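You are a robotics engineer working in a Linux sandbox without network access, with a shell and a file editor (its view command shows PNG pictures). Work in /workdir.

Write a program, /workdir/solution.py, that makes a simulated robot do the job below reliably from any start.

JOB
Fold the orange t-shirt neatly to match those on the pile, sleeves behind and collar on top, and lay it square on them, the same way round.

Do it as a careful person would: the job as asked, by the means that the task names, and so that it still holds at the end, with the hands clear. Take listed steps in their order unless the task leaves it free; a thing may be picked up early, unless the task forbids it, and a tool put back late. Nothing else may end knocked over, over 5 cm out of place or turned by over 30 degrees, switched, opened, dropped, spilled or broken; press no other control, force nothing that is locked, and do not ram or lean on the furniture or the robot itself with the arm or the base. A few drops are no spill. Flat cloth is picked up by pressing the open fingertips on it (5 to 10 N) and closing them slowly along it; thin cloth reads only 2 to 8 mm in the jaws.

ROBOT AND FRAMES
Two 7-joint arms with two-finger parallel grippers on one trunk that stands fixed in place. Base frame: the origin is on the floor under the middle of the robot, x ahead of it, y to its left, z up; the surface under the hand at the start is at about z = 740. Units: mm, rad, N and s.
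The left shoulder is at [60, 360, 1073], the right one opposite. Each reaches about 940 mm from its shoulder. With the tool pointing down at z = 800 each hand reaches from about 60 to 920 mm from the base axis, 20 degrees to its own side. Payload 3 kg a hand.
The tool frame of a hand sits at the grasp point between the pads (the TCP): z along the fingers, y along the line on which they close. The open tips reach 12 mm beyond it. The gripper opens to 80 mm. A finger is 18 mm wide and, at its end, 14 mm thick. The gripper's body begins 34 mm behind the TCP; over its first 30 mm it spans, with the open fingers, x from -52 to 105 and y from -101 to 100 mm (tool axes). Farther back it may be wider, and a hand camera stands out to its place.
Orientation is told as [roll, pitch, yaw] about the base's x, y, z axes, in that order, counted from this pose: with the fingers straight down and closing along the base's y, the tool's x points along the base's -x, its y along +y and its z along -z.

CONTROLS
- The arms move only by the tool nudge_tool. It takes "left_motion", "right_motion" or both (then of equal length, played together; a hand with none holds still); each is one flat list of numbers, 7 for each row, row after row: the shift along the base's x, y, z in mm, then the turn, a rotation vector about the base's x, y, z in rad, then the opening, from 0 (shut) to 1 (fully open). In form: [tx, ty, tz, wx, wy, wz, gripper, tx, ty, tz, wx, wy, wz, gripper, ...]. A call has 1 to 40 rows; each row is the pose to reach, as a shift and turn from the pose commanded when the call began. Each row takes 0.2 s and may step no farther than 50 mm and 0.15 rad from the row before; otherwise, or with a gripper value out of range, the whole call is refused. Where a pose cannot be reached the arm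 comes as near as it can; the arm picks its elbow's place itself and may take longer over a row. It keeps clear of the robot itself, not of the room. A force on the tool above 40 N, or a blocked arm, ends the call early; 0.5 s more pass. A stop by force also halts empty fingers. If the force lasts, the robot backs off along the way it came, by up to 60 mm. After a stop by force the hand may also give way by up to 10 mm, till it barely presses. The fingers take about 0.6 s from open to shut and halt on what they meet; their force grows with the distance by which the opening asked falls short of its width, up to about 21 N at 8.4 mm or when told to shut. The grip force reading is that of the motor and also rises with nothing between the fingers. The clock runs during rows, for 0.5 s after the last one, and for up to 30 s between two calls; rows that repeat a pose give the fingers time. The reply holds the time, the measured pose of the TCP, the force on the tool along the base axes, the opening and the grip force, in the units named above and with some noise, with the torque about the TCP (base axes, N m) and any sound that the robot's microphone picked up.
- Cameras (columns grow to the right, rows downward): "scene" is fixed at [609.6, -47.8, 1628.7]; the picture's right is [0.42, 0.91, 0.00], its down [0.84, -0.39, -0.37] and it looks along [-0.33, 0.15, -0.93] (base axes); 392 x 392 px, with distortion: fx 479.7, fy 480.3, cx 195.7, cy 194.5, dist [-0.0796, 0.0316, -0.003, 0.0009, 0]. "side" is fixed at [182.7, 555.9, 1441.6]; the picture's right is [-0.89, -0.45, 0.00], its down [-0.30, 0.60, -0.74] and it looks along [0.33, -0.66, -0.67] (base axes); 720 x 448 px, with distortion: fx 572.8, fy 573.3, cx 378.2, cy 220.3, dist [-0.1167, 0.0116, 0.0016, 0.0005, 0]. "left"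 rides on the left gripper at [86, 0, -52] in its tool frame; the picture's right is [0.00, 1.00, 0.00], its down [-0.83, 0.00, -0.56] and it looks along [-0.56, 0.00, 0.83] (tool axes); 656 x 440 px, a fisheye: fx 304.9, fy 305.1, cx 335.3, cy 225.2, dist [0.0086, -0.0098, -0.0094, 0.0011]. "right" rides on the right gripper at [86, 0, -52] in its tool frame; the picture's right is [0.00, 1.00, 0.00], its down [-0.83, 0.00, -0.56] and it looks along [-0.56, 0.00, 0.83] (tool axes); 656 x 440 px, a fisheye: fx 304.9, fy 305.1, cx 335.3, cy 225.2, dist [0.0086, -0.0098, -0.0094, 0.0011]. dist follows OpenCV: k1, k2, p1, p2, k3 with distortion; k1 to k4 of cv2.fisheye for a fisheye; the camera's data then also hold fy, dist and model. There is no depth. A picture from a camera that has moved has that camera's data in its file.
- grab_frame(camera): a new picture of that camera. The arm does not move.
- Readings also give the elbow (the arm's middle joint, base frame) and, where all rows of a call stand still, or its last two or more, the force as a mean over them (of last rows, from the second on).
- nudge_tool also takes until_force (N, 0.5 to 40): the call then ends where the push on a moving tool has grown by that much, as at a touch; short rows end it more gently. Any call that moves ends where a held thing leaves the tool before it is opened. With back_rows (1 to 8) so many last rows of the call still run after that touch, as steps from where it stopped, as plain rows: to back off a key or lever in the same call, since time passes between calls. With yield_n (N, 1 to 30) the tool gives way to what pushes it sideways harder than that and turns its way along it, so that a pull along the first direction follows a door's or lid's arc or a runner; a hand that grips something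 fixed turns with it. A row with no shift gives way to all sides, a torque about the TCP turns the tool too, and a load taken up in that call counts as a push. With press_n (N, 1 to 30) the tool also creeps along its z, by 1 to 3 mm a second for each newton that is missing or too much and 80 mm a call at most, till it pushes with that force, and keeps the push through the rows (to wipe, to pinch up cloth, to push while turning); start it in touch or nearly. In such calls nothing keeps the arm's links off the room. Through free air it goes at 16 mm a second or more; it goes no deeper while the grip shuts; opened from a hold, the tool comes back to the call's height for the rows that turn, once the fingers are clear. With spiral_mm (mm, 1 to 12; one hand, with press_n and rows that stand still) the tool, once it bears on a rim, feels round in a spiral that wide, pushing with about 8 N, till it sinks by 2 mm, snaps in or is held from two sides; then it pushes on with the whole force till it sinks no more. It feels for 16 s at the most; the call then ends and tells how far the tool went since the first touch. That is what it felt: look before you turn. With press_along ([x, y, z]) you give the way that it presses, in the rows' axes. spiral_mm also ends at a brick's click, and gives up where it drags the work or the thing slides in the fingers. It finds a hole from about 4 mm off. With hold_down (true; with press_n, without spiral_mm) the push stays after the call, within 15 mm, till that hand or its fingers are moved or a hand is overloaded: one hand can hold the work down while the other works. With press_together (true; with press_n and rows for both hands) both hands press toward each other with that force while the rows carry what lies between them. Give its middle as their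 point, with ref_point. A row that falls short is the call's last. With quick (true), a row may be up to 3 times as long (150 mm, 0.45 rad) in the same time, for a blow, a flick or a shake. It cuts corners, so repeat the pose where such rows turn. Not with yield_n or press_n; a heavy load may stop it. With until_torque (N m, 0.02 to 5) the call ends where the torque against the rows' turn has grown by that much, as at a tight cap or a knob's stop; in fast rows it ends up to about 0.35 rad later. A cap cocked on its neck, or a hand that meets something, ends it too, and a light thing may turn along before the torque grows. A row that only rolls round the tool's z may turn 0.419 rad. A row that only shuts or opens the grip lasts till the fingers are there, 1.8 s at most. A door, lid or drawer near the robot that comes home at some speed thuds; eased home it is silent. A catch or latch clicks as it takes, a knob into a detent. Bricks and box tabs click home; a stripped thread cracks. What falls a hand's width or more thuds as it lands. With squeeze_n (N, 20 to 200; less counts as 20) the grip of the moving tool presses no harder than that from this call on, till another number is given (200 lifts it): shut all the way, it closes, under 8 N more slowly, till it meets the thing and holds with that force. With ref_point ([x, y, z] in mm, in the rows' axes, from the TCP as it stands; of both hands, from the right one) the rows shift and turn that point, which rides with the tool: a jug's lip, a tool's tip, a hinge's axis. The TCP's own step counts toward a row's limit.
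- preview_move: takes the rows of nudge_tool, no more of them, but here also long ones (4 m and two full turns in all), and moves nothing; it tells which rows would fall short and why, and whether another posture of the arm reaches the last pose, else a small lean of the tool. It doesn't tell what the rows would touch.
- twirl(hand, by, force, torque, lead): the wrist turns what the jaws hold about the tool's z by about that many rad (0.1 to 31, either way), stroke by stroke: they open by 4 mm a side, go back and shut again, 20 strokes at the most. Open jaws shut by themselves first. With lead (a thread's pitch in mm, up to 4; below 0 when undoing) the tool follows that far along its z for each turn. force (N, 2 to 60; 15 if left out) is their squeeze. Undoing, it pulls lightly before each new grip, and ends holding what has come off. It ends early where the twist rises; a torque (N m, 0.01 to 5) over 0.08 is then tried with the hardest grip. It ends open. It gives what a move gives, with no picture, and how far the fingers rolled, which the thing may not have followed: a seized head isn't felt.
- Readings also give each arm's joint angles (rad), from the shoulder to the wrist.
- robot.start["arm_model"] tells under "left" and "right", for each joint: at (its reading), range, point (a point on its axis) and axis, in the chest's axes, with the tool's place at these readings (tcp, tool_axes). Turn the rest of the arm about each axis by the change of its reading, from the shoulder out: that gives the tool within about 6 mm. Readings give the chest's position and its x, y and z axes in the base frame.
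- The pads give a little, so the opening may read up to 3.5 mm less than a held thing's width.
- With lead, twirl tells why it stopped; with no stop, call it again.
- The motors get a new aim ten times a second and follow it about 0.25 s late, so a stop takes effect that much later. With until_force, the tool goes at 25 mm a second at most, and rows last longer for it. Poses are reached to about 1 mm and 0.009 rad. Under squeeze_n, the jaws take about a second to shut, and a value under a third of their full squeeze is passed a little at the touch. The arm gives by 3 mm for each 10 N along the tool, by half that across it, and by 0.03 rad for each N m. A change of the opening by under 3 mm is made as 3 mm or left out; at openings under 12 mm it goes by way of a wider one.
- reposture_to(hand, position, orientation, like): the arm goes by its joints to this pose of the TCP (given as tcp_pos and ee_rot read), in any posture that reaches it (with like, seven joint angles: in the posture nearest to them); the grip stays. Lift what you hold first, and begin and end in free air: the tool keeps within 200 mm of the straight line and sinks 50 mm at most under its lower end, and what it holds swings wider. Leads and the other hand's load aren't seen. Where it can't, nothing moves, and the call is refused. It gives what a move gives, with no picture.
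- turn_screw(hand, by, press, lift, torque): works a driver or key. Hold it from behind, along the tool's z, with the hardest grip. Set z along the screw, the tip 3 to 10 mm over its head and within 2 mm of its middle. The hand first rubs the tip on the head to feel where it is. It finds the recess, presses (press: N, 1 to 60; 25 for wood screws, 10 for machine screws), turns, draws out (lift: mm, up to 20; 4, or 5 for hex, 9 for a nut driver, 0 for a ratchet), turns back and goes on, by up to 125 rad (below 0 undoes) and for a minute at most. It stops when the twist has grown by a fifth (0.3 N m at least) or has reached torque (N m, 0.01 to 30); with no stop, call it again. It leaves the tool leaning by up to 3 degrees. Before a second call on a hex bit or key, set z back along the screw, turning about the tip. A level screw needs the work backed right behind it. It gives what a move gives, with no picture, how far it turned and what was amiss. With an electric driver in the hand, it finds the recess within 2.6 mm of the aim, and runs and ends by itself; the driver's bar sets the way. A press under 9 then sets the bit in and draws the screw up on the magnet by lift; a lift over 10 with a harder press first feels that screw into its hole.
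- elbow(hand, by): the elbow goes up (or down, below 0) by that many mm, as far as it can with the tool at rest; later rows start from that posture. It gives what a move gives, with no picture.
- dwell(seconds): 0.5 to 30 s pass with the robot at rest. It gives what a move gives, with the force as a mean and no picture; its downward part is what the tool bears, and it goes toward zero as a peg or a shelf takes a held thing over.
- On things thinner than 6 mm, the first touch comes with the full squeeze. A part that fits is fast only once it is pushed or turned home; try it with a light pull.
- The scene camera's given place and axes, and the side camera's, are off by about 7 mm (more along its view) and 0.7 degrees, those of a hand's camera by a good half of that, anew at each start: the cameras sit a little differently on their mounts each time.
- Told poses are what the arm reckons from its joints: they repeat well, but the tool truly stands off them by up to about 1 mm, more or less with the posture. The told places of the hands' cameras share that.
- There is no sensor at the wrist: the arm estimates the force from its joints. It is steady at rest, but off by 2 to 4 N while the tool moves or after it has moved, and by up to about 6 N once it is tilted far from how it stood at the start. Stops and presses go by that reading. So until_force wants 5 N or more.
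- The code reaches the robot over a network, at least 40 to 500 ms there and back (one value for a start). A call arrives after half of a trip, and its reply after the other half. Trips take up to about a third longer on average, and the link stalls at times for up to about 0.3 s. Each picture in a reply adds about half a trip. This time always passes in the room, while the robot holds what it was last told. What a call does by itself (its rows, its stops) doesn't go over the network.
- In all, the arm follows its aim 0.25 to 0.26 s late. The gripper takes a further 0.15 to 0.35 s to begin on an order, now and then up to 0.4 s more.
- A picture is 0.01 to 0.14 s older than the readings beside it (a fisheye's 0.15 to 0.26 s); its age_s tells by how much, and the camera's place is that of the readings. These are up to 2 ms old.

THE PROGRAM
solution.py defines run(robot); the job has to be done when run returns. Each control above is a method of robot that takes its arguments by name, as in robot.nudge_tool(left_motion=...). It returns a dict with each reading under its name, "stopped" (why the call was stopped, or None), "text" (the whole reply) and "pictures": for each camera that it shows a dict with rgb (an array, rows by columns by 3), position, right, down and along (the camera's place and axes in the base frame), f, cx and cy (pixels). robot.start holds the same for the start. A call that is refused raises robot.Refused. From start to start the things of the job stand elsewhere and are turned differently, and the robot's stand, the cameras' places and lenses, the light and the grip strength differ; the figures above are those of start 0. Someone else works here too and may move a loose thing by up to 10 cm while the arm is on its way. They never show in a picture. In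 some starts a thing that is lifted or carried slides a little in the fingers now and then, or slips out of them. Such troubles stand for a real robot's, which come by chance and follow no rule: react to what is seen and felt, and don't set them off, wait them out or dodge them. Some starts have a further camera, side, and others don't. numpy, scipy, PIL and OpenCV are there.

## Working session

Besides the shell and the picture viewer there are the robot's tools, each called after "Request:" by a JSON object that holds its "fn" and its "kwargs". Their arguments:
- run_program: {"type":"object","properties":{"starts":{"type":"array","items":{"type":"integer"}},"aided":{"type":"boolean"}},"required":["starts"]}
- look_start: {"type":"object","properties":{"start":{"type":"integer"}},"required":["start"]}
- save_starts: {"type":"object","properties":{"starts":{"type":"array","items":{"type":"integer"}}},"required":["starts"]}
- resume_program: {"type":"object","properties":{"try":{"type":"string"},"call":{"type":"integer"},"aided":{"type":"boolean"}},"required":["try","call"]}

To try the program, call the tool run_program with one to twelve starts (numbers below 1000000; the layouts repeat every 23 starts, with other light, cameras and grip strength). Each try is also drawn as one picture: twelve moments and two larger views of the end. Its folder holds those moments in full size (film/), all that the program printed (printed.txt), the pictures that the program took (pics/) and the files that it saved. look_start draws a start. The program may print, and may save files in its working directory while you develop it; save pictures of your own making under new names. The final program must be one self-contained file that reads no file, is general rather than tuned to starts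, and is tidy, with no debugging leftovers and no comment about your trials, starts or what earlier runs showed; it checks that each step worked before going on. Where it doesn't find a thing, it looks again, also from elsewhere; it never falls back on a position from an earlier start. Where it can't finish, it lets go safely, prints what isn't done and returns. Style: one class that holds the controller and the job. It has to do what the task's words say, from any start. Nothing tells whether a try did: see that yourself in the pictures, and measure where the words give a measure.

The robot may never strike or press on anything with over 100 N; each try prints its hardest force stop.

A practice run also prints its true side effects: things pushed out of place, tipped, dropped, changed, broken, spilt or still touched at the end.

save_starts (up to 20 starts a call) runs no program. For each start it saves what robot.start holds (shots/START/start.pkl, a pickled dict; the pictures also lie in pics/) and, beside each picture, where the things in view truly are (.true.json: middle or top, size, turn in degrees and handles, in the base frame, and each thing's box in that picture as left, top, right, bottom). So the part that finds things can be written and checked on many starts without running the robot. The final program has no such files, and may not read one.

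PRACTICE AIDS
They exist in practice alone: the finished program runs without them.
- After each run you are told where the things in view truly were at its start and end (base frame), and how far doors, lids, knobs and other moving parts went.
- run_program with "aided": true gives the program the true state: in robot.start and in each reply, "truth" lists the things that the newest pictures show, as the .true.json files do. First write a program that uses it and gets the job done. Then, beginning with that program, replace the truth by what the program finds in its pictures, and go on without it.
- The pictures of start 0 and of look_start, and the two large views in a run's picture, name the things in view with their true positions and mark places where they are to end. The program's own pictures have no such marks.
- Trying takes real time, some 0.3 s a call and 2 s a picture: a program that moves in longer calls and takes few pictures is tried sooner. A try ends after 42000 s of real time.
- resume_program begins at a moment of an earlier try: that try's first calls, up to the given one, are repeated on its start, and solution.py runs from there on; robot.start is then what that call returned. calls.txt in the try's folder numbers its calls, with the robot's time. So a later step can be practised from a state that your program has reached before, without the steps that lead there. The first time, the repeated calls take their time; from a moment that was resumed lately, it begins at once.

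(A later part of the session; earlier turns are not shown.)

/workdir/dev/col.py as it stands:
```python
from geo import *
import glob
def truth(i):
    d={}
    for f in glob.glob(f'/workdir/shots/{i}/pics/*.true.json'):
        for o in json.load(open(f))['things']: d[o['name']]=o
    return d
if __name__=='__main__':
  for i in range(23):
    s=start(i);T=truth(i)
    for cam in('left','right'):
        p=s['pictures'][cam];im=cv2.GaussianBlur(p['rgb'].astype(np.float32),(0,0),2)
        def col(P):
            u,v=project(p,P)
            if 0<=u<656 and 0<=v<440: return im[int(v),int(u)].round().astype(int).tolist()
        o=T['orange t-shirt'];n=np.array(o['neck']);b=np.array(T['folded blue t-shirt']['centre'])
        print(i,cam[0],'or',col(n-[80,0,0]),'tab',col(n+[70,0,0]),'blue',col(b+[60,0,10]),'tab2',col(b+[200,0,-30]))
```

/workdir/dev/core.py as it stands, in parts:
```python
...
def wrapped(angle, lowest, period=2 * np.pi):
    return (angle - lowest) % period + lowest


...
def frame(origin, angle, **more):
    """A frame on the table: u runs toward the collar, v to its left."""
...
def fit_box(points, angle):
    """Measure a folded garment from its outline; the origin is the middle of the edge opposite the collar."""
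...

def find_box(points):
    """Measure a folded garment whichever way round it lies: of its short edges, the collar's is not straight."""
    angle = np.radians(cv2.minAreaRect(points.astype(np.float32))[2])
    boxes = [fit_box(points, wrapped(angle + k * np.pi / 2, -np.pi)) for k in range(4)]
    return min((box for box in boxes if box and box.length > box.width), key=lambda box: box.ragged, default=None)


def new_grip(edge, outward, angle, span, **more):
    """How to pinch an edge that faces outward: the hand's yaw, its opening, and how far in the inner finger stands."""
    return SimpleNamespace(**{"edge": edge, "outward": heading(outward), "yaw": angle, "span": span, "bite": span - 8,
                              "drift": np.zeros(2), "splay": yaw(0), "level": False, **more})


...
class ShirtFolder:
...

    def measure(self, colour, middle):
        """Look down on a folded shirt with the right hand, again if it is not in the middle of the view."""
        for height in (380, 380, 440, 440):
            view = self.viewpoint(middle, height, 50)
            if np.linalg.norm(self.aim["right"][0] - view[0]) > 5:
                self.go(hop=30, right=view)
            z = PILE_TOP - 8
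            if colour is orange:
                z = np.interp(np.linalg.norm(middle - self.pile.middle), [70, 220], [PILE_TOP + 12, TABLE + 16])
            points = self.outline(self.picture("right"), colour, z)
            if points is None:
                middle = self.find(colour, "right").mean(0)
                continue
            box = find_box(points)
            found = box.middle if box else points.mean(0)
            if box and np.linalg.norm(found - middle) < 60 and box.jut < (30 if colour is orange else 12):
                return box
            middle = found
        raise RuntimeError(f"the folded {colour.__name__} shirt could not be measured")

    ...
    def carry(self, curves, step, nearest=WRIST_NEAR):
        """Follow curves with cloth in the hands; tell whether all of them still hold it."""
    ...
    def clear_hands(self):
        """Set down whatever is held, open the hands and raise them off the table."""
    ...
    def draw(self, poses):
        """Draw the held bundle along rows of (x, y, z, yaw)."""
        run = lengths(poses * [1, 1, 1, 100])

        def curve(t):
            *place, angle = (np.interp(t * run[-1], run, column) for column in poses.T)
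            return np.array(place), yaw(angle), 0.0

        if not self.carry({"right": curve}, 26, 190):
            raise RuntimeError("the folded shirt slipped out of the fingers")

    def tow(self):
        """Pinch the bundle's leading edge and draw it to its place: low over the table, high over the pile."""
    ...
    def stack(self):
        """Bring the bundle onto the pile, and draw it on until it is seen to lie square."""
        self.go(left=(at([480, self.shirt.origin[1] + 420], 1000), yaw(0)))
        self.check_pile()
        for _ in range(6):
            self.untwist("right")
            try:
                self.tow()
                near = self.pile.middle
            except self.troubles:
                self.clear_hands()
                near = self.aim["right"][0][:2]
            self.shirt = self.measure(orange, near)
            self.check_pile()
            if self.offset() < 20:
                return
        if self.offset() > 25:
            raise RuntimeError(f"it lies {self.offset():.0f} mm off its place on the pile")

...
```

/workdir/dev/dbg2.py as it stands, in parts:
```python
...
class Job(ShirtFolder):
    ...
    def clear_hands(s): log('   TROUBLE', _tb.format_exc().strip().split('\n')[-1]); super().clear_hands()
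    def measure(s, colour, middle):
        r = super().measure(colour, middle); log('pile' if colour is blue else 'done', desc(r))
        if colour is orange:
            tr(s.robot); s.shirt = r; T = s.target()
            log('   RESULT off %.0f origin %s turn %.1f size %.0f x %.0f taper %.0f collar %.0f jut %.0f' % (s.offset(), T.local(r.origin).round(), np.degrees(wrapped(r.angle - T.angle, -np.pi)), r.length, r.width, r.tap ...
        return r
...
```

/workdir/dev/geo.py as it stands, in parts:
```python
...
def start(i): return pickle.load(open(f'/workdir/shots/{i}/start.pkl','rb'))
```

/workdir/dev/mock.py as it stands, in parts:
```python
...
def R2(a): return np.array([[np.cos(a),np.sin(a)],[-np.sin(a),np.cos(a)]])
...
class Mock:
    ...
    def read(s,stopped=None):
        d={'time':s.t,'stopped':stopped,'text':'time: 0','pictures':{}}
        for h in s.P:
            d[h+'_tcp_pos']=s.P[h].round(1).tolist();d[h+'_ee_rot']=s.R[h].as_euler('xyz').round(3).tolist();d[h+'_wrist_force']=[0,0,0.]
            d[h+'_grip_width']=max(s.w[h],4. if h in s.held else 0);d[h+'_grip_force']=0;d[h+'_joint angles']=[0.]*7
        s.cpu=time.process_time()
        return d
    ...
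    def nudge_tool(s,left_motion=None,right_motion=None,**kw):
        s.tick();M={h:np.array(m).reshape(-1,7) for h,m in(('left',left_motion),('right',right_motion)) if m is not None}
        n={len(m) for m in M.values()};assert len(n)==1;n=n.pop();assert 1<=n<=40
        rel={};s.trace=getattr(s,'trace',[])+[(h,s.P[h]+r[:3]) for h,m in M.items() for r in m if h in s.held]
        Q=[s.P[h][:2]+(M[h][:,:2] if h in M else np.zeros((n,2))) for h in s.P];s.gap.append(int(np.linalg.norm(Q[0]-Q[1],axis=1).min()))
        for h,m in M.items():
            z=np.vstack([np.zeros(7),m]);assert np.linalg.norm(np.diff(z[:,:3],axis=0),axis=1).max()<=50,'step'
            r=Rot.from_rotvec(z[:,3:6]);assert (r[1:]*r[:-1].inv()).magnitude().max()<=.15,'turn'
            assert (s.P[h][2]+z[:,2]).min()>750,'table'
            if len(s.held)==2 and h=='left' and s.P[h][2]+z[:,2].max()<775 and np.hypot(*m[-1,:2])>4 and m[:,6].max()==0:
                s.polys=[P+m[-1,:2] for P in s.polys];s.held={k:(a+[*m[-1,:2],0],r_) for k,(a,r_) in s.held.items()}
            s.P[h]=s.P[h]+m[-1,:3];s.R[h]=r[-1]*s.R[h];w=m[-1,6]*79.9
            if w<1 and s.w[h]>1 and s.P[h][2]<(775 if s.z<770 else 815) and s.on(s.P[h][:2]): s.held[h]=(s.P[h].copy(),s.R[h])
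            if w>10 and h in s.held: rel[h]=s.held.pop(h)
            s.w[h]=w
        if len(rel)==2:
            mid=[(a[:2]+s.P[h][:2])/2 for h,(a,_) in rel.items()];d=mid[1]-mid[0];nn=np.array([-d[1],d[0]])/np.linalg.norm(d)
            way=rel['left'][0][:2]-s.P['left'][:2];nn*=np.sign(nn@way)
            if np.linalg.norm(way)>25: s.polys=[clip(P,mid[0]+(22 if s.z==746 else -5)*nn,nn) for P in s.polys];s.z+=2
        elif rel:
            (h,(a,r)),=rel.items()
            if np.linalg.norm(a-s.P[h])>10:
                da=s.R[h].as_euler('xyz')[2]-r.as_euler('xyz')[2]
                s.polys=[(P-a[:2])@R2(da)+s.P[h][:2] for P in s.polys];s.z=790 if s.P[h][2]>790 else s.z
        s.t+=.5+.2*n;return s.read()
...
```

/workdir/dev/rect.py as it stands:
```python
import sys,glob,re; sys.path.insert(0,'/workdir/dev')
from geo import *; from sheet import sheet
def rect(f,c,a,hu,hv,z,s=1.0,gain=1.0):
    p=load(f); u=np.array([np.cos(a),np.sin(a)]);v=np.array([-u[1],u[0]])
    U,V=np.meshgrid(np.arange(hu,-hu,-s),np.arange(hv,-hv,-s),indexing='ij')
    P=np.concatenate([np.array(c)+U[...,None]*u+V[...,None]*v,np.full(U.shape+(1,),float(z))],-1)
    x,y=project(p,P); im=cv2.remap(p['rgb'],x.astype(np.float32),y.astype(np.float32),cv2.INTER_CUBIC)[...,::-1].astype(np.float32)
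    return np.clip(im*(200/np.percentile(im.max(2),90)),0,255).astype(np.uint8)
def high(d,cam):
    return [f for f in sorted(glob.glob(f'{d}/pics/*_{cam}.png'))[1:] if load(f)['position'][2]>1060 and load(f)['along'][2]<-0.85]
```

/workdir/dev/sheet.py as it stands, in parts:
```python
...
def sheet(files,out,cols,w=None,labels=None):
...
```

```bash
cd /workdir && python3 - <<'E'
s=open('dev/core.py').read()
def rep(a,b,n=1):
    global s
    assert s.count(a)==n,(a,s.count(a))
    s=s.replace(a,b)
def between(a,b,new):
    global s
    i=s.index(a);j=s.index(b,i) if b else len(s)
    s=s[:i]+new+s[j:]
between('def find_box(','def new_grip(','''def find_box(points, expected=None):
    """Measure a folded garment that lies at about the angle expected, or else with its collar at its ragged end."""
    angle = np.radians(cv2.minAreaRect(points.astype(np.float32))[2])
    boxes = [fit_box(points, wrapped(angle + k * np.pi / 2, -np.pi)) for k in range(4)]
    return min((box for box in boxes if box and box.length > 0.95 * box.width), default=None,
               key=lambda box: box.ragged if expected is None else -np.cos(box.angle - expected))


''')
rep('def measure(self, colour, middle):','def measure(self, colour, middle, angle=None):')
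rep('box = find_box(points)','box = find_box(points, angle)')
rep('''        if not self.carry({"right": curve}, 26, 190):
            raise''','''        def hand():
            return frame(self.aim["right"][0][:2], self.aim["right"][1].as_euler("xyz")[2])

        before = hand()
        held = self.carry({"right": curve}, 26, 190)
        self.shirt = fit_box(hand().world(before.local(self.shirt.outline)), self.shirt.angle + hand().angle - before.angle)
        if not held:
            raise''')
rep('''                self.tow()
                near = self.pile.middle
            except self.troubles:
                self.clear_hands()
                near = self.aim["right"][0][:2]
            self.shirt = self.measure(orange, near)
''','''                self.tow()
            except self.troubles:
                self.clear_hands()
            self.shirt = self.measure(orange, self.shirt.middle, self.shirt.angle)
''')
open('dev/core.py','w').write(s)
s=open('dev/dbg2.py').read()
rep('''def measure(s, colour, middle):
        r = super().measure(colour, middle)''','''def measure(s, colour, *a):
        r = super().measure(colour, *a)''')
open('dev/dbg2.py','w').write(s)
s=open('dev/mock.py').read()
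rep("s.P[h]=s.P[h]+m[-1,:3];s.R[h]","P0=s.P[h].copy();s.P[h]=s.P[h]+m[-1,:3];s.R[h]")
rep("s.polys=[(P-a[:2])@R2(da)+s.P[h][:2] for P in s.polys];s.z=790 if s.P[h][2]>790 else s.z","s.polys=[(P-a[:2])@R2(da)+P0[:2] for P in s.polys];s.z=790 if s.P[h][2]>790 else s.z;d=P0[:2]-s.P[h][:2];s.polys=[P+16*d/(np.linalg.norm(d)+1e-6) for P in s.polys]")
open('dev/mock.py','w').write(s)
E
cat dev/core.py dev/dbg2.py > solution.py; cd /tmp; for i in $(seq 0 22); do python3 /workdir/dev/mock.py $i | tr '\n' ' '; grep -E "RESULT|TROUBLE" log.txt | cut -c1-60 | tr '\n' ' '; echo; done
```

```text
The shirt lies folded on the pile. == start 0 time 115.9 cpu 2.2 calls 75 162    RESULT off 4 origin [ 4. -3.] turn -0.1 size 204 x 197 ta 
Not done: the shirt is not folded neatly: its halves lie askew. == start 1 time 121.6 cpu 2.7 calls 76 183    RESULT off 5 origin [ 4. -1.] turn 0.2 size 205 x 196 tap    TROUBLE RuntimeError: its halves lie askew 
The shirt lies folded on the pile. == start 2 time 118.5 cpu 2.6 calls 75 167    RESULT off 4 origin [ 3. -4.] turn 0.1 size 206 x 197 tap 
Not done: the shirt is not folded neatly: its halves lie askew. == start 3 time 118.8 cpu 2.1 calls 75 169    RESULT off 2 origin [2. 1.] turn -0.1 size 205 x 194 tape    TROUBLE RuntimeError: its halves lie askew 
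Not done: the shirt is not folded neatly: its halves lie askew. == start 4 time 122.1 cpu 2.6 calls 75 170    RESULT off 3 origin [ 3. -2.] turn 0.3 size 205 x 195 tap    TROUBLE RuntimeError: its halves lie askew 
Not done: the shirt is not folded neatly: it measures 203 by 203 mm, those on the pile 231 by 190 mm. == start 5 time 118.9 cpu 3.0 calls 75 168    RESULT off 2 origin [ 2. -1.] turn -0.1 size 203 x 203 ta    TROUBLE RuntimeError: it measures 203 by 203 mm, those on 
The shirt lies folded on the pile. == start 6 time 118.3 cpu 2.7 calls 77 173    RESULT off 3 origin [ 3. -1.] turn -0.2 size 205 x 198 ta 
The shirt lies folded on the pile. == start 7 time 115.8 cpu 2.7 calls 75 169    RESULT off 2 origin [ 2. -1.] turn 0.0 size 204 x 197 tap 
Not done: the shirt is not folded neatly: it measures 204 by 202 mm, those on the pile 230 by 190 mm. == start 8 time 119.0 cpu 2.9 calls 75 170    RESULT off 3 origin [ 3. -2.] turn 0.2 size 204 x 202 tap    TROUBLE RuntimeError: it measures 204 by 202 mm, those on 
Not done: the shirt is not folded neatly: it measures 203 by 202 mm, those on the pile 229 by 190 mm. == start 9 time 122.4 cpu 2.3 calls 76 180    RESULT off 2 origin [ 2. -1.] turn -0.3 size 203 x 202 ta    TROUBLE RuntimeError: it measures 203 by 202 mm, those on 
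Not done: the shirt is not folded neatly: its halves lie askew. == start 10 time 122.0 cpu 2.8 calls 77 160    RESULT off 3 origin [ 3. -2.] turn 0.1 size 205 x 199 tap    TROUBLE RuntimeError: its halves lie askew 
The shirt lies folded on the pile. == start 11 time 120.3 cpu 2.7 calls 77 166    RESULT off 3 origin [ 3. -1.] turn -0.1 size 206 x 198 ta 
The shirt lies folded on the pile. == start 12 time 123.0 cpu 2.6 calls 78 168    RESULT off 3 origin [ 3. -2.] turn -0.2 size 204 x 196 ta 
The shirt lies folded on the pile. == start 13 time 124.9 cpu 2.7 calls 78 168    RESULT off 3 origin [ 3. -2.] turn 0.0 size 204 x 193 tap 
The shirt lies folded on the pile. == start 14 time 119.8 cpu 2.9 calls 75 167    RESULT off 3 origin [ 3. -2.] turn -0.1 size 206 x 194 ta 
The shirt lies folded on the pile. == start 15 time 120.6 cpu 2.7 calls 75 163    RESULT off 3 origin [ 2. -3.] turn 0.1 size 205 x 195 tap 
Not done: the shirt is not folded neatly: its halves lie askew. == start 16 time 117.1 cpu 2.6 calls 75 173    RESULT off 3 origin [ 3. -0.] turn -0.4 size 204 x 199 ta    TROUBLE RuntimeError: its halves lie askew 
The shirt lies folded on the pile. == start 17 time 120.7 cpu 2.9 calls 77 172    RESULT off 3 origin [ 3. -2.] turn 0.1 size 206 x 194 tap 
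Not done: the shirt is not folded neatly: it measures 203 by 202 mm, those on the pile 230 by 191 mm. == start 18 time 124.5 cpu 3.2 calls 76 171    RESULT off 2 origin [ 2. -1.] turn -0.2 size 203 x 202 ta    TROUBLE RuntimeError: it measures 203 by 202 mm, those on 
The shirt lies folded on the pile. == start 19 time 117.2 cpu 2.5 calls 75 170    RESULT off 3 origin [ 3. -1.] turn 0.1 size 205 x 198 tap 
The shirt lies folded on the pile. == start 20 time 119.7 cpu 2.7 calls 77 171    RESULT off 3 origin [ 3. -2.] turn -0.0 size 206 x 195 ta 
The shirt lies folded on the pile. == start 21 time 119.2 cpu 2.8 calls 77 175    RESULT off 3 origin [ 3. -1.] turn -0.2 size 204 x 197 ta 
Not done: the shirt is not folded neatly: its halves lie askew. == start 22 time 124.2 cpu 2.7 calls 76 170    RESULT off 8 origin [ 1. -8.] turn 1.9 size 206 x 198 tap    TROUBLE RuntimeError: its halves lie askew 
```

Request:
{"fn": "run_program", "kwargs": {"starts": [117,119,120,122,124,125,128,129,130,131,135,137]}}

```text
start 117: the program ran to its end; ended at 160 s after 73 calls; force stops 0; side effects: none; picture: runs/012_start117/film.png
truly, at the start (base frame, mm): orange t-shirt middle [537.0, 111.0, 742.0], its own corners (two of the hem, then the upper outer ends) [[314.0, -68.0, 742.0], [297.0, 265.0, 742.0], [639.0, 368.0, 743.0], [664.0, -135.0, 743.0]], the middle of its top edge [740.0, 121.0, 742.0], 100% lying open; folded blue t-shirt middle [422.0, -352.0, 771.0], turned -88.0 degrees; folded green t-shirt middle [432.0, -348.0, 750.0], turned -91.0 degrees
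truly, at the end (base frame, mm): orange t-shirt middle [397.0, -354.0, 793.0], its own corners (two of the hem, then the upper outer ends) [[488.0, -325.0, 793.0], [482.0, -388.0, 788.0], [428.0, -290.0, 795.0], [433.0, -399.0, 791.0]], the middle of its top edge [511.0, -345.0, 783.0], 28% lying open; folded blue t-shirt middle [422.0, -352.0, 771.0], turned -88.0 degrees; folded green t-shirt middle [432.0, -348.0, 750.0], turned -91.0 degrees
The shirt lies folded on the pile.

start 119: the program ran to its end; ended at 156 s after 75 calls; force stops 0; side effects: none; picture: runs/012_start119/film.png
truly, at the start (base frame, mm): orange t-shirt middle [477.0, 34.0, 742.0], its own corners (two of the hem, then the upper outer ends) [[274.0, -166.0, 742.0], [222.0, 163.0, 742.0], [551.0, 301.0, 743.0], [630.0, -197.0, 743.0]], the middle of its top edge [677.0, 66.0, 742.0], 100% lying open; folded blue t-shirt middle [497.0, -422.0, 771.0], turned -110.0 degrees; folded green t-shirt middle [507.0, -418.0, 750.0], turned -113.0 degrees
truly, at the end (base frame, mm): orange t-shirt middle [484.0, -404.0, 786.0], its own corners (two of the hem, then the upper outer ends) [[559.0, -370.0, 767.0], [537.0, -454.0, 770.0], [528.0, -354.0, 777.0], [506.0, -450.0, 781.0]], the middle of its top edge [598.0, -421.0, 752.0], 25% lying open; folded green t-shirt middle [472.0, -428.0, 750.0], turned -111.0 degrees; folded blue t-shirt middle [381.0, -470.0, 771.0], turned -88.0 degrees
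Not done: the shirt is not laid square on the pile: the folded orange shirt could not be measured.

start 120: the program ran to its end; ended at 150 s after 71 calls; force stops 0; side effects: none; picture: runs/012_start120/film.png
truly, at the start (base frame, mm): orange t-shirt middle [548.0, 44.0, 742.0], its own corners (two of the hem, then the upper outer ends) [[365.0, -175.0, 742.0], [282.0, 147.0, 742.0], [596.0, 317.0, 743.0], [722.0, -172.0, 743.0]], the middle of its top edge [744.0, 94.0, 742.0], 100% lying open; folded blue t-shirt middle [556.0, -402.0, 771.0], turned -62.0 degrees; folded green t-shirt middle [563.0, -397.0, 750.0], turned -65.0 degrees
truly, at the end (base frame, mm): orange t-shirt middle [538.0, -409.0, 792.0], its own corners (two of the hem, then the upper outer ends) [[584.0, -342.0, 790.0], [619.0, -409.0, 790.0], [540.0, -340.0, 796.0], [595.0, -437.0, 791.0]], the middle of its top edge [650.0, -354.0, 783.0], 30% lying open; folded blue t-shirt middle [556.0, -402.0, 771.0], turned -62.0 degrees; folded green t-shirt middle [563.0, -397.0, 750.0], turned -65.0 degrees
The shirt lies folded on the pile.

start 122: the program ran to its end; ended at 123 s after 71 calls; force stops 0; side effects: none; picture: runs/012_start122/film.png
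truly, at the start (base frame, mm): orange t-shirt middle [574.0, 95.0, 742.0], its own corners (two of the hem, then the upper outer ends) [[335.0, -60.0, 742.0], [351.0, 272.0, 742.0], [701.0, 341.0, 743.0], [677.0, -163.0, 743.0]], the middle of its top edge [777.0, 85.0, 742.0], 100% lying open; folded blue t-shirt middle [525.0, -375.0, 771.0], turned -66.0 degrees; folded green t-shirt middle [533.0, -369.0, 750.0], turned -68.0 degrees
truly, at the end (base frame, mm): orange t-shirt middle [509.0, -379.0, 794.0], its own corners (two of the hem, then the upper outer ends) [[573.0, -315.0, 790.0], [597.0, -373.0, 790.0], [515.0, -309.0, 800.0], [552.0, -415.0, 793.0]], the middle of its top edge [612.0, -326.0, 783.0], 28% lying open; folded blue t-shirt middle [525.0, -376.0, 771.0], turned -66.0 degrees; folded green t-shirt middle [533.0, -369.0, 750.0], turned -68.0 degrees
The shirt lies folded on the pile.

start 124: the program ran to its end; ended at 73 s after 35 calls; force stops 0; side effects: none; picture: runs/012_start124/film.png
truly, at the start (base frame, mm): orange t-shirt middle [582.0, 53.0, 742.0], its own corners (two of the hem, then the upper outer ends) [[406.0, -172.0, 742.0], [313.0, 148.0, 742.0], [622.0, 327.0, 743.0], [763.0, -157.0, 743.0]], the middle of its top edge [777.0, 110.0, 742.0], 100% lying open; folded blue t-shirt middle [559.0, -418.0, 771.0], turned -92.0 degrees; folded green t-shirt middle [569.0, -418.0, 750.0], turned -95.0 degrees
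truly, at the end (base frame, mm): orange t-shirt middle [578.0, 51.0, 746.0], its own corners (two of the hem, then the upper outer ends) [[372.0, -49.0, 751.0], [351.0, 21.0, 758.0], [701.0, 28.0, 748.0], [671.0, 133.0, 753.0]], the middle of its top edge [773.0, 107.0, 742.0], 56% lying open; folded green t-shirt middle [569.0, -418.0, 750.0], turned -95.0 degrees; folded blue t-shirt middle [559.0, -418.0, 771.0], turned -92.0 degrees
Not done: the shirt is not folded, nor laid on the pile: a hand fell short of its place.

start 125: the program ran to its end; ended at 45 s after 28 calls; force stops 1, the hardest at 43 N; side effects: none; picture: runs/012_start125/film.png
truly, at the start (base frame, mm): orange t-shirt middle [513.0, 38.0, 742.0], its own corners (two of the hem, then the upper outer ends) [[267.0, -105.0, 742.0], [299.0, 226.0, 742.0], [652.0, 279.0, 743.0], [603.0, -224.0, 743.0]], the middle of its top edge [715.0, 19.0, 742.0], 100% lying open; folded blue t-shirt middle [443.0, -367.0, 771.0], turned -97.0 degrees; folded green t-shirt middle [453.0, -370.0, 750.0], turned -99.0 degrees
truly, at the end (base frame, mm): orange t-shirt middle [507.0, 21.0, 744.0], its own corners (two of the hem, then the upper outer ends) [[262.0, -88.0, 742.0], [288.0, 103.0, 758.0], [611.0, -13.0, 752.0], [597.0, -213.0, 742.0]], the middle of its top edge [711.0, 29.0, 742.0], 81% lying open; folded blue t-shirt middle [443.0, -367.0, 771.0], turned -97.0 degrees; folded green t-shirt middle [453.0, -370.0, 750.0], turned -99.0 degrees
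Not done: the shirt is not folded, nor laid on the pile: stopped in row 7 (right hand): the force on the tool passed its limit at 43 N (the readings are from after the stop); the commanded pose is now the measured one.

start 128: the program ran to its end; ended at 152 s after 73 calls; force stops 0; side effects: none; picture: runs/012_start128/film.png
truly, at the start (base frame, mm): orange t-shirt middle [489.0, 11.0, 742.0], its own corners (two of the hem, then the upper outer ends) [[282.0, -186.0, 742.0], [237.0, 144.0, 742.0], [569.0, 276.0, 743.0], [637.0, -224.0, 743.0]], the middle of its top edge [690.0, 38.0, 742.0], 100% lying open; folded blue t-shirt middle [456.0, -445.0, 771.0], turned -115.0 degrees; folded green t-shirt middle [465.0, -441.0, 750.0], turned -118.0 degrees
truly, at the end (base frame, mm): orange t-shirt middle [442.0, -439.0, 794.0], its own corners (two of the hem, then the upper outer ends) [[528.0, -462.0, 794.0], [509.0, -507.0, 790.0], [492.0, -380.0, 809.0], [446.0, -504.0, 791.0]], the middle of its top edge [545.0, -478.0, 783.0], 26% lying open; folded blue t-shirt middle [456.0, -445.0, 771.0], turned -115.0 degrees; folded green t-shirt middle [465.0, -441.0, 750.0], turned -118.0 degrees
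The shirt lies folded on the pile.

start 129: the program ran to its end; ended at 161 s after 92 calls; force stops 0; side effects: none; picture: runs/012_start129/film.png
truly, at the start (base frame, mm): orange t-shirt middle [501.0, -34.0, 742.0], its own corners (two of the hem, then the upper outer ends) [[310.0, -246.0, 742.0], [240.0, 80.0, 742.0], [560.0, 236.0, 743.0], [666.0, -257.0, 743.0]], the middle of its top edge [699.0, 8.0, 742.0], 100% lying open; folded blue t-shirt middle [415.0, -462.0, 771.0], turned -85.0 degrees; folded green t-shirt middle [427.0, -455.0, 750.0], turned -87.0 degrees
truly, at the end (base frame, mm): orange t-shirt middle [408.0, -468.0, 793.0], its own corners (two of the hem, then the upper outer ends) [[465.0, -405.0, 791.0], [497.0, -477.0, 787.0], [426.0, -401.0, 795.0], [447.0, -482.0, 787.0]], the middle of its top edge [521.0, -435.0, 783.0], 29% lying open; folded blue t-shirt middle [415.0, -462.0, 771.0], turned -85.0 degrees; folded green t-shirt middle [427.0, -455.0, 750.0], turned -87.0 degrees
Not done: the shirt is not laid square on the pile: it lies 33 mm off its place on the pile.

start 130: the program ran to its end; ended at 164 s after 79 calls; force stops 0; side effects: none; picture: runs/012_start130/film.png
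truly, at the start (base frame, mm): orange t-shirt middle [531.0, 39.0, 742.0], its own corners (two of the hem, then the upper outer ends) [[285.0, -106.0, 742.0], [316.0, 226.0, 742.0], [669.0, 279.0, 743.0], [622.0, -223.0, 743.0]], the middle of its top edge [733.0, 20.0, 742.0], 100% lying open; folded blue t-shirt middle [515.0, -392.0, 771.0], turned -104.0 degrees; folded green t-shirt middle [525.0, -392.0, 750.0], turned -106.0 degrees
truly, at the end (base frame, mm): orange t-shirt middle [497.0, -394.0, 797.0], its own corners (two of the hem, then the upper outer ends) [[574.0, -362.0, 791.0], [554.0, -446.0, 791.0], [541.0, -342.0, 808.0], [523.0, -428.0, 786.0]], the middle of its top edge [609.0, -407.0, 784.0], 26% lying open; folded blue t-shirt middle [499.0, -398.0, 771.0], turned -101.0 degrees; folded green t-shirt middle [521.0, -394.0, 750.0], turned -106.0 degrees
Not done: the shirt is not laid square on the pile: the folded orange shirt could not be measured.

start 131: the program ran to its end; ended at 147 s after 73 calls; force stops 0; side effects: none; picture: runs/012_start131/film.png
truly, at the start (base frame, mm): orange t-shirt middle [490.0, 52.0, 742.0], its own corners (two of the hem, then the upper outer ends) [[274.0, -134.0, 742.0], [245.0, 197.0, 742.0], [582.0, 313.0, 743.0], [626.0, -189.0, 743.0]], the middle of its top edge [692.0, 69.0, 742.0], 100% lying open; folded blue t-shirt middle [397.0, -381.0, 771.0], turned -67.0 degrees; folded green t-shirt middle [405.0, -374.0, 750.0], turned -70.0 degrees
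truly, at the end (base frame, mm): orange t-shirt middle [377.0, -388.0, 792.0], its own corners (two of the hem, then the upper outer ends) [[435.0, -321.0, 790.0], [467.0, -391.0, 790.0], [388.0, -328.0, 795.0], [429.0, -421.0, 791.0]], the middle of its top edge [488.0, -343.0, 783.0], 30% lying open; folded blue t-shirt middle [396.0, -383.0, 771.0], turned -67.0 degrees; folded green t-shirt middle [405.0, -374.0, 750.0], turned -70.0 degrees
The shirt lies folded on the pile.

start 135: the program ran to its end; ended at 173 s after 95 calls; force stops 0; side effects: none; picture: runs/012_start135/film.png
truly, at the start (base frame, mm): orange t-shirt middle [539.0, 34.0, 742.0], its own corners (two of the hem, then the upper outer ends) [[335.0, -165.0, 742.0], [285.0, 164.0, 742.0], [615.0, 301.0, 743.0], [690.0, -198.0, 743.0]], the middle of its top edge [740.0, 64.0, 742.0], 100% lying open; folded blue t-shirt middle [379.0, -380.0, 771.0], turned -87.0 degrees; folded green t-shirt middle [390.0, -374.0, 750.0], turned -90.0 degrees
truly, at the end (base frame, mm): orange t-shirt middle [371.0, -377.0, 792.0], its own corners (two of the hem, then the upper outer ends) [[439.0, -326.0, 791.0], [453.0, -412.0, 790.0], [405.0, -317.0, 796.0], [424.0, -423.0, 791.0]], the middle of its top edge [490.0, -358.0, 783.0], 30% lying open; folded blue t-shirt middle [378.0, -381.0, 771.0], turned -87.0 degrees; folded green t-shirt middle [390.0, -374.0, 750.0], turned -90.0 degrees
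The shirt lies folded on the pile.

start 137: the program ran to its end; ended at 131 s after 72 calls; force stops 0; side effects: none; picture: runs/012_start137/film.png
truly, at the start (base frame, mm): orange t-shirt middle [552.0, 154.0, 742.0], its own corners (two of the hem, then the upper outer ends) [[312.0, 0.0, 742.0], [330.0, 333.0, 742.0], [681.0, 399.0, 743.0], [653.0, -104.0, 743.0]], the middle of its top edge [755.0, 143.0, 742.0], 100% lying open; folded blue t-shirt middle [567.0, -346.0, 771.0], turned -100.0 degrees; folded green t-shirt middle [577.0, -348.0, 750.0], turned -103.0 degrees
truly, at the end (base frame, mm): orange t-shirt middle [546.0, -334.0, 793.0], its own corners (two of the hem, then the upper outer ends) [[630.0, -313.0, 790.0], [612.0, -374.0, 790.0], [598.0, -273.0, 797.0], [571.0, -391.0, 790.0]], the middle of its top edge [665.0, -351.0, 783.0], 28% lying open; folded blue t-shirt middle [567.0, -346.0, 771.0], turned -100.0 degrees; folded green t-shirt middle [577.0, -348.0, 750.0], turned -103.0 degrees
The shirt lies folded on the pile.
```

```bash
cd /workdir; for s in 117 119 120 122 124 125 128 129 130 131 135 137; do echo "== $s (layout $((s%23)))"; grep -E "MISSED|TROUBLE|RESULT|TEXT|REPOSTURE|REFUSED|edge|preview" runs/012_start$s/log.txt | cut -c1-230; done
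```

```text
== 117 (layout 2)
#18 preview right hand would fall short: row 6 (row 6: the arm would meet the other arm; short by 29.0 mm and 0.0 rad; another posture of the arm reaches the last pose)
   edge [  4. -86.] offset 662
   TEXT ['stopped in row 19 (right hand): the held thing left the tool; the commanded pose is now the measured one']
   RESULT off 17 origin [-14.   0.] turn -1.8 size 224 x 186 taper 17 collar 11 jut 6
== 119 (layout 4)
#18 t=40.8 real=680 rows=REPOSTURE  | l [415.0, 39.5, 1138.9] r[0, 10, 0] Fz-2.4 w79.9 g0 j[0.7, -0.2, 0.0, 2.1, 0.1, 1.4, 0.7]
   edge [  3. -92.] offset 631
   TROUBLE RuntimeError: the folded orange shirt could not be measured
== 120 (layout 5)
   TEXT ['stopped in row 12 (left hand): the held thing left the tool; the commanded pose is now the measured one']
   TEXT ['stopped in row 10 (right hand): the held thing left the tool; the commanded pose is now the measured one']
   edge [  7. -87.] offset 625
   RESULT off 6 origin [-5. -0.] turn 0.9 size 229 x 187 taper -10 collar -7 jut 2
== 122 (layout 7)
   TEXT ['stopped in row 13 (left hand): the held thing left the tool; the commanded pose is now the measured one']
#19 t=34.5 real=486 rows=REPOSTURE  | l [506.0, 99.1, 1139.2] r[0, 10, 0] Fz-1.0 w79.6 g0 j[0.8, -0.0, -0.3, 1.9, 0.1, 1.4, 0.5]
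#20 t=38.0 real=494 rows=REPOSTURE  | r [589.9, -230.9, 979.9] r[0, 0, 0] Fz-1.6 w79.9 g0 j[0.2, 0.1, 0.0, 2.2, -0.0, 0.8, 0.2]
   TEXT ['stopped in row 10 (right hand): the held thing left the tool; the commanded pose is now the measured one']
   edge [  2. -87.] offset 692
   RESULT off 7 origin [-6.  1.] turn 0.5 size 222 x 178 taper -7 collar 5 jut 2
== 124 (layout 9)
   TEXT ['left hand out of reach, approached as far as the arm can: row 6 (row 6: the arm would meet the other arm; short by 3.0 mm and 0.0 rad)']
   TROUBLE RuntimeError: a hand fell short of its place
   TEXT ['left hand out of reach, approached as far as the arm can: row 1 (row 1: the arm would meet the other arm; short by 24.0 mm and 0.0 rad)']
   TROUBLE RuntimeError: a hand fell short of its place
   TEXT ['left hand out of reach, approached as far as the arm can: row 1 (row 1: the arm would meet the other arm; short by 24.0 mm and 0.0 rad)']
== 125 (layout 10)
   TEXT ['stopped in row 10 (left hand): the held thing left the tool; the commanded pose is now the measured one']
   TEXT ['stopped in row 4 (right hand): the held thing left the tool; the commanded pose is now the measured one']
#20 preview right hand would fall short: row 5, 6, 7, 8, 9 (row 5: the arm would meet the other arm; short by 47.0 mm and 0.0 rad; another posture of the arm reaches the last pose)
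#21 preview right hand would fall short: row 4 (row 4: the arm would meet the other arm; short by 39.0 mm and 0.0 rad; another posture of the arm reaches the last pose)
#22 preview left hand would fall short: row 5, 6 (row 5: the arm would meet the other arm; short by 5.0 mm and 0.0 rad; another posture of the arm reaches the last pose) right hand would fall short: row 6 (row 6:
   TEXT ['stops so far: 1, the hardest at 43 N', 'stopped in row 7 (right hand): the force on the tool passed its limit at 43 N (the readings are from after the stop); the commanded pose is now the measured one']
   TROUBLE RuntimeError: stopped in row 7 (right hand): the force on the tool passed its limit at 43 N (the readings are from after the stop); the commanded pose is now the measured one
   TEXT ['stops so far: 1, the hardest at 43 N']
   TEXT ['stops so far: 1, the hardest at 43 N']
   TEXT ['stops so far: 1, the hardest at 43 N']
   TEXT ['stops so far: 1, the hardest at 43 N']
== 128 (layout 13)
   TEXT ['stopped in row 21 (left hand): the held thing left the tool; the commanded pose is now the measured one']
#19 t=38.0 real=632 rows=REPOSTURE  | l [423.5, 16.3, 1139.2] r[0, 10, 0] Fz0.9 w80.0 g0 j[0.7, -0.1, 0.0, 2.0, 0.1, 1.4, 0.7]
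   TEXT ['stopped in row 19 (right hand): the held thing left the tool; the commanded pose is now the measured one']
   edge [  7. -83.] offset 606
   RESULT off 3 origin [-2. -3.] turn 0.6 size 217 x 178 taper 11 collar 9 jut 2
== 129 (layout 14)
   TEXT ['stopped in row 10 (left hand): the held thing left the tool; the commanded pose is now the measured one']
#17 preview right hand would fall short: row 6 (row 6: the arm would meet the other arm; short by 34.0 mm and 0.017 rad; another posture of the arm reaches the last pose)
   edge [  1. -87.] offset 599
   TEXT ['stopped in row 19 (right hand): the held thing left the tool; the commanded pose is now the measured one']
   RESULT off 24 origin [-17.   6.] turn 3.8 size 226 x 181 taper 13 collar -1 jut 3
#71 t=140.8 real=2976 rows=REPOSTURE  | r [406.3, -461.4, 1042.2] r[0, 19, 0] Fz0.4 w80.0 g0 j[-0.3, -0.3, 0.1, 2.5, -0.1, 1.3, -0.2]
   edge [135. -90.] offset 24
   RESULT off 30 origin [  5. -27.] turn 14.1 size 225 x 187 taper 18 collar -10 jut 3
   TROUBLE RuntimeError: no edge of the shirt leads toward its place
   RESULT off 32 origin [  5. -29.] turn 14.5 size 224 x 189 taper 18 collar -8 jut 3
   TROUBLE RuntimeError: no edge of the shirt leads toward its place
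   RESULT off 32 origin [  5. -29.] turn 14.4 size 224 x 189 taper 17 collar -8 jut 3
   TROUBLE RuntimeError: no edge of the shirt leads toward its place
   RESULT off 32 origin [  5. -29.] turn 14.4 size 224 x 189 taper 17 collar -8 jut 3
   TROUBLE RuntimeError: no edge of the shirt leads toward its place
   RESULT off 33 origin [  5. -29.] turn 14.7 size 224 x 189 taper 18 collar -9 jut 3
   TROUBLE RuntimeError: it lies 33 mm off its place on the pile
== 130 (layout 15)
   TEXT ['stopped in row 10 (left hand): the held thing left the tool; the commanded pose is now the measured one']
#17 preview right hand would fall short: row 5, 6, 7, 8, 9 (row 5: the arm would meet the other arm; short by 41.0 mm and 0.0 rad; another posture of the arm reaches the last pose)
#20 t=45.3 real=771 rows=REPOSTURE  | l [457.3, 46.9, 1138.7] r[0, 10, 0] Fz0.5 w79.9 g0 j[0.6, -0.1, -0.0, 2.0, 0.1, 1.4, 0.6]
   TEXT ['stopped in row 21 (left hand): the held thing left the tool; the commanded pose is now the measured one']
   edge [  6. -89.] offset 641
   TROUBLE RuntimeError: the folded orange shirt could not be measured
== 131 (layout 16)
#20 t=43.8 real=716 rows=REPOSTURE  | l [426.5, 62.4, 1138.6] r[0, 10, 0] Fz-0.7 w80.1 g0 j[0.7, -0.2, -0.1, 2.1, 0.1, 1.4, 0.6]
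   TEXT ['stopped in row 13 (right hand): the held thing left the tool; the commanded pose is now the measured one']
   edge [  4. -89.] offset 587
   RESULT off 11 origin [-8. -1.] turn 1.5 size 226 x 189 taper -0 collar -4 jut 2
== 135 (layout 20)
#16 preview right hand would fall short: row 6 (row 6: the arm would meet the other arm; short by 44.0 mm and 0.017 rad; another posture of the arm reaches the last pose)
   TEXT ['stopped in row 13 (right hand): the held thing left the tool; the commanded pose is now the measured one']
   edge [  4. -86.] offset 592
   TEXT ['stopped in row 19 (right hand): the held thing left the tool; the commanded pose is now the measured one']
   RESULT off 26 origin [-17.  -4.] turn 5.0 size 230 x 186 taper 7 collar -3 jut 4
#71 t=133.9 real=2862 rows=REPOSTURE  | r [376.8, -390.4, 1042.1] r[0, 19, 0] Fz0.0 w79.8 g0 j[-0.3, -0.5, 0.2, 2.6, 0.1, 1.4, -0.2]
   edge [138. -93.] offset 26
   RESULT off 32 origin [ -1. -30.] turn 11.8 size 229 x 190 taper 7 collar -5 jut 3
   edge [81. 96.] offset 32
   RESULT off 15 origin [ 1. -9.] turn 5.8 size 226 x 188 taper 1 collar 2 jut 3
== 137 (layout 22)
   TEXT ['stopped in row 13 (left hand): the held thing left the tool; the commanded pose is now the measured one']
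#17 preview right hand would fall short: row 5, 6, 7, 8, 9 (row 5: the arm would meet the other arm; short by 36.0 mm and 0.0 rad; another posture of the arm reaches the last pose)
#20 t=34.0 real=557 rows=REPOSTURE  | l [482.3, 165.1, 1138.9] r[0, 10, 0] Fz2.3 w79.9 g0 j[0.3, -0.2, 0.1, 2.1, 0.1, 1.4, 0.4]
#35 t=62.8 real=1086 rows=REPOSTURE  | l [482.7, 205.7, 1138.7] r[0, 10, 0] Fz0.9 w79.7 g0 j[0.2, -0.2, 0.1, 2.1, 0.1, 1.4, 0.3]
   edge [  2. -87.] offset 663
   RESULT off 8 origin [-8.  7.] turn 0.3 size 225 x 180 taper 6 collar 0 jut 3
```

```bash
cd /workdir && cat > dev/final2.py <<'E'
"""End pictures of unaided runs, rectified round the pile's place at the start."""
import sys; sys.path.insert(0,'/workdir/dev')
from rect import *; from col import truth
run=sys.argv[1];ims=[];lab=[]
for s in map(int,sys.argv[2:]):
    d=f'runs/{run}_start{s}';b=truth(s%23)['folded blue t-shirt'];a=np.radians(b['yaw']+90);c=np.array(b['centre'][:2])
    F=high(d,'right')
    im=rect(F[-1],c,a,150,130,795,0.8)
    px=lambda p:(int((130-p[1])/0.8),int((150-p[0])/0.8))
    cv2.rectangle(im,px([114.5,94.5]),px([-114.5,-94.5]),(255,255,0),1)
    ims.append(im);lab.append(f's{s} L{s%23}')
sheet(ims,'/tmp/a.png',4,None,lab)
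E
python3 dev/final2.py 012 117 119 120 122 128 129 130 131 135 137
```

```text
(no output)
```

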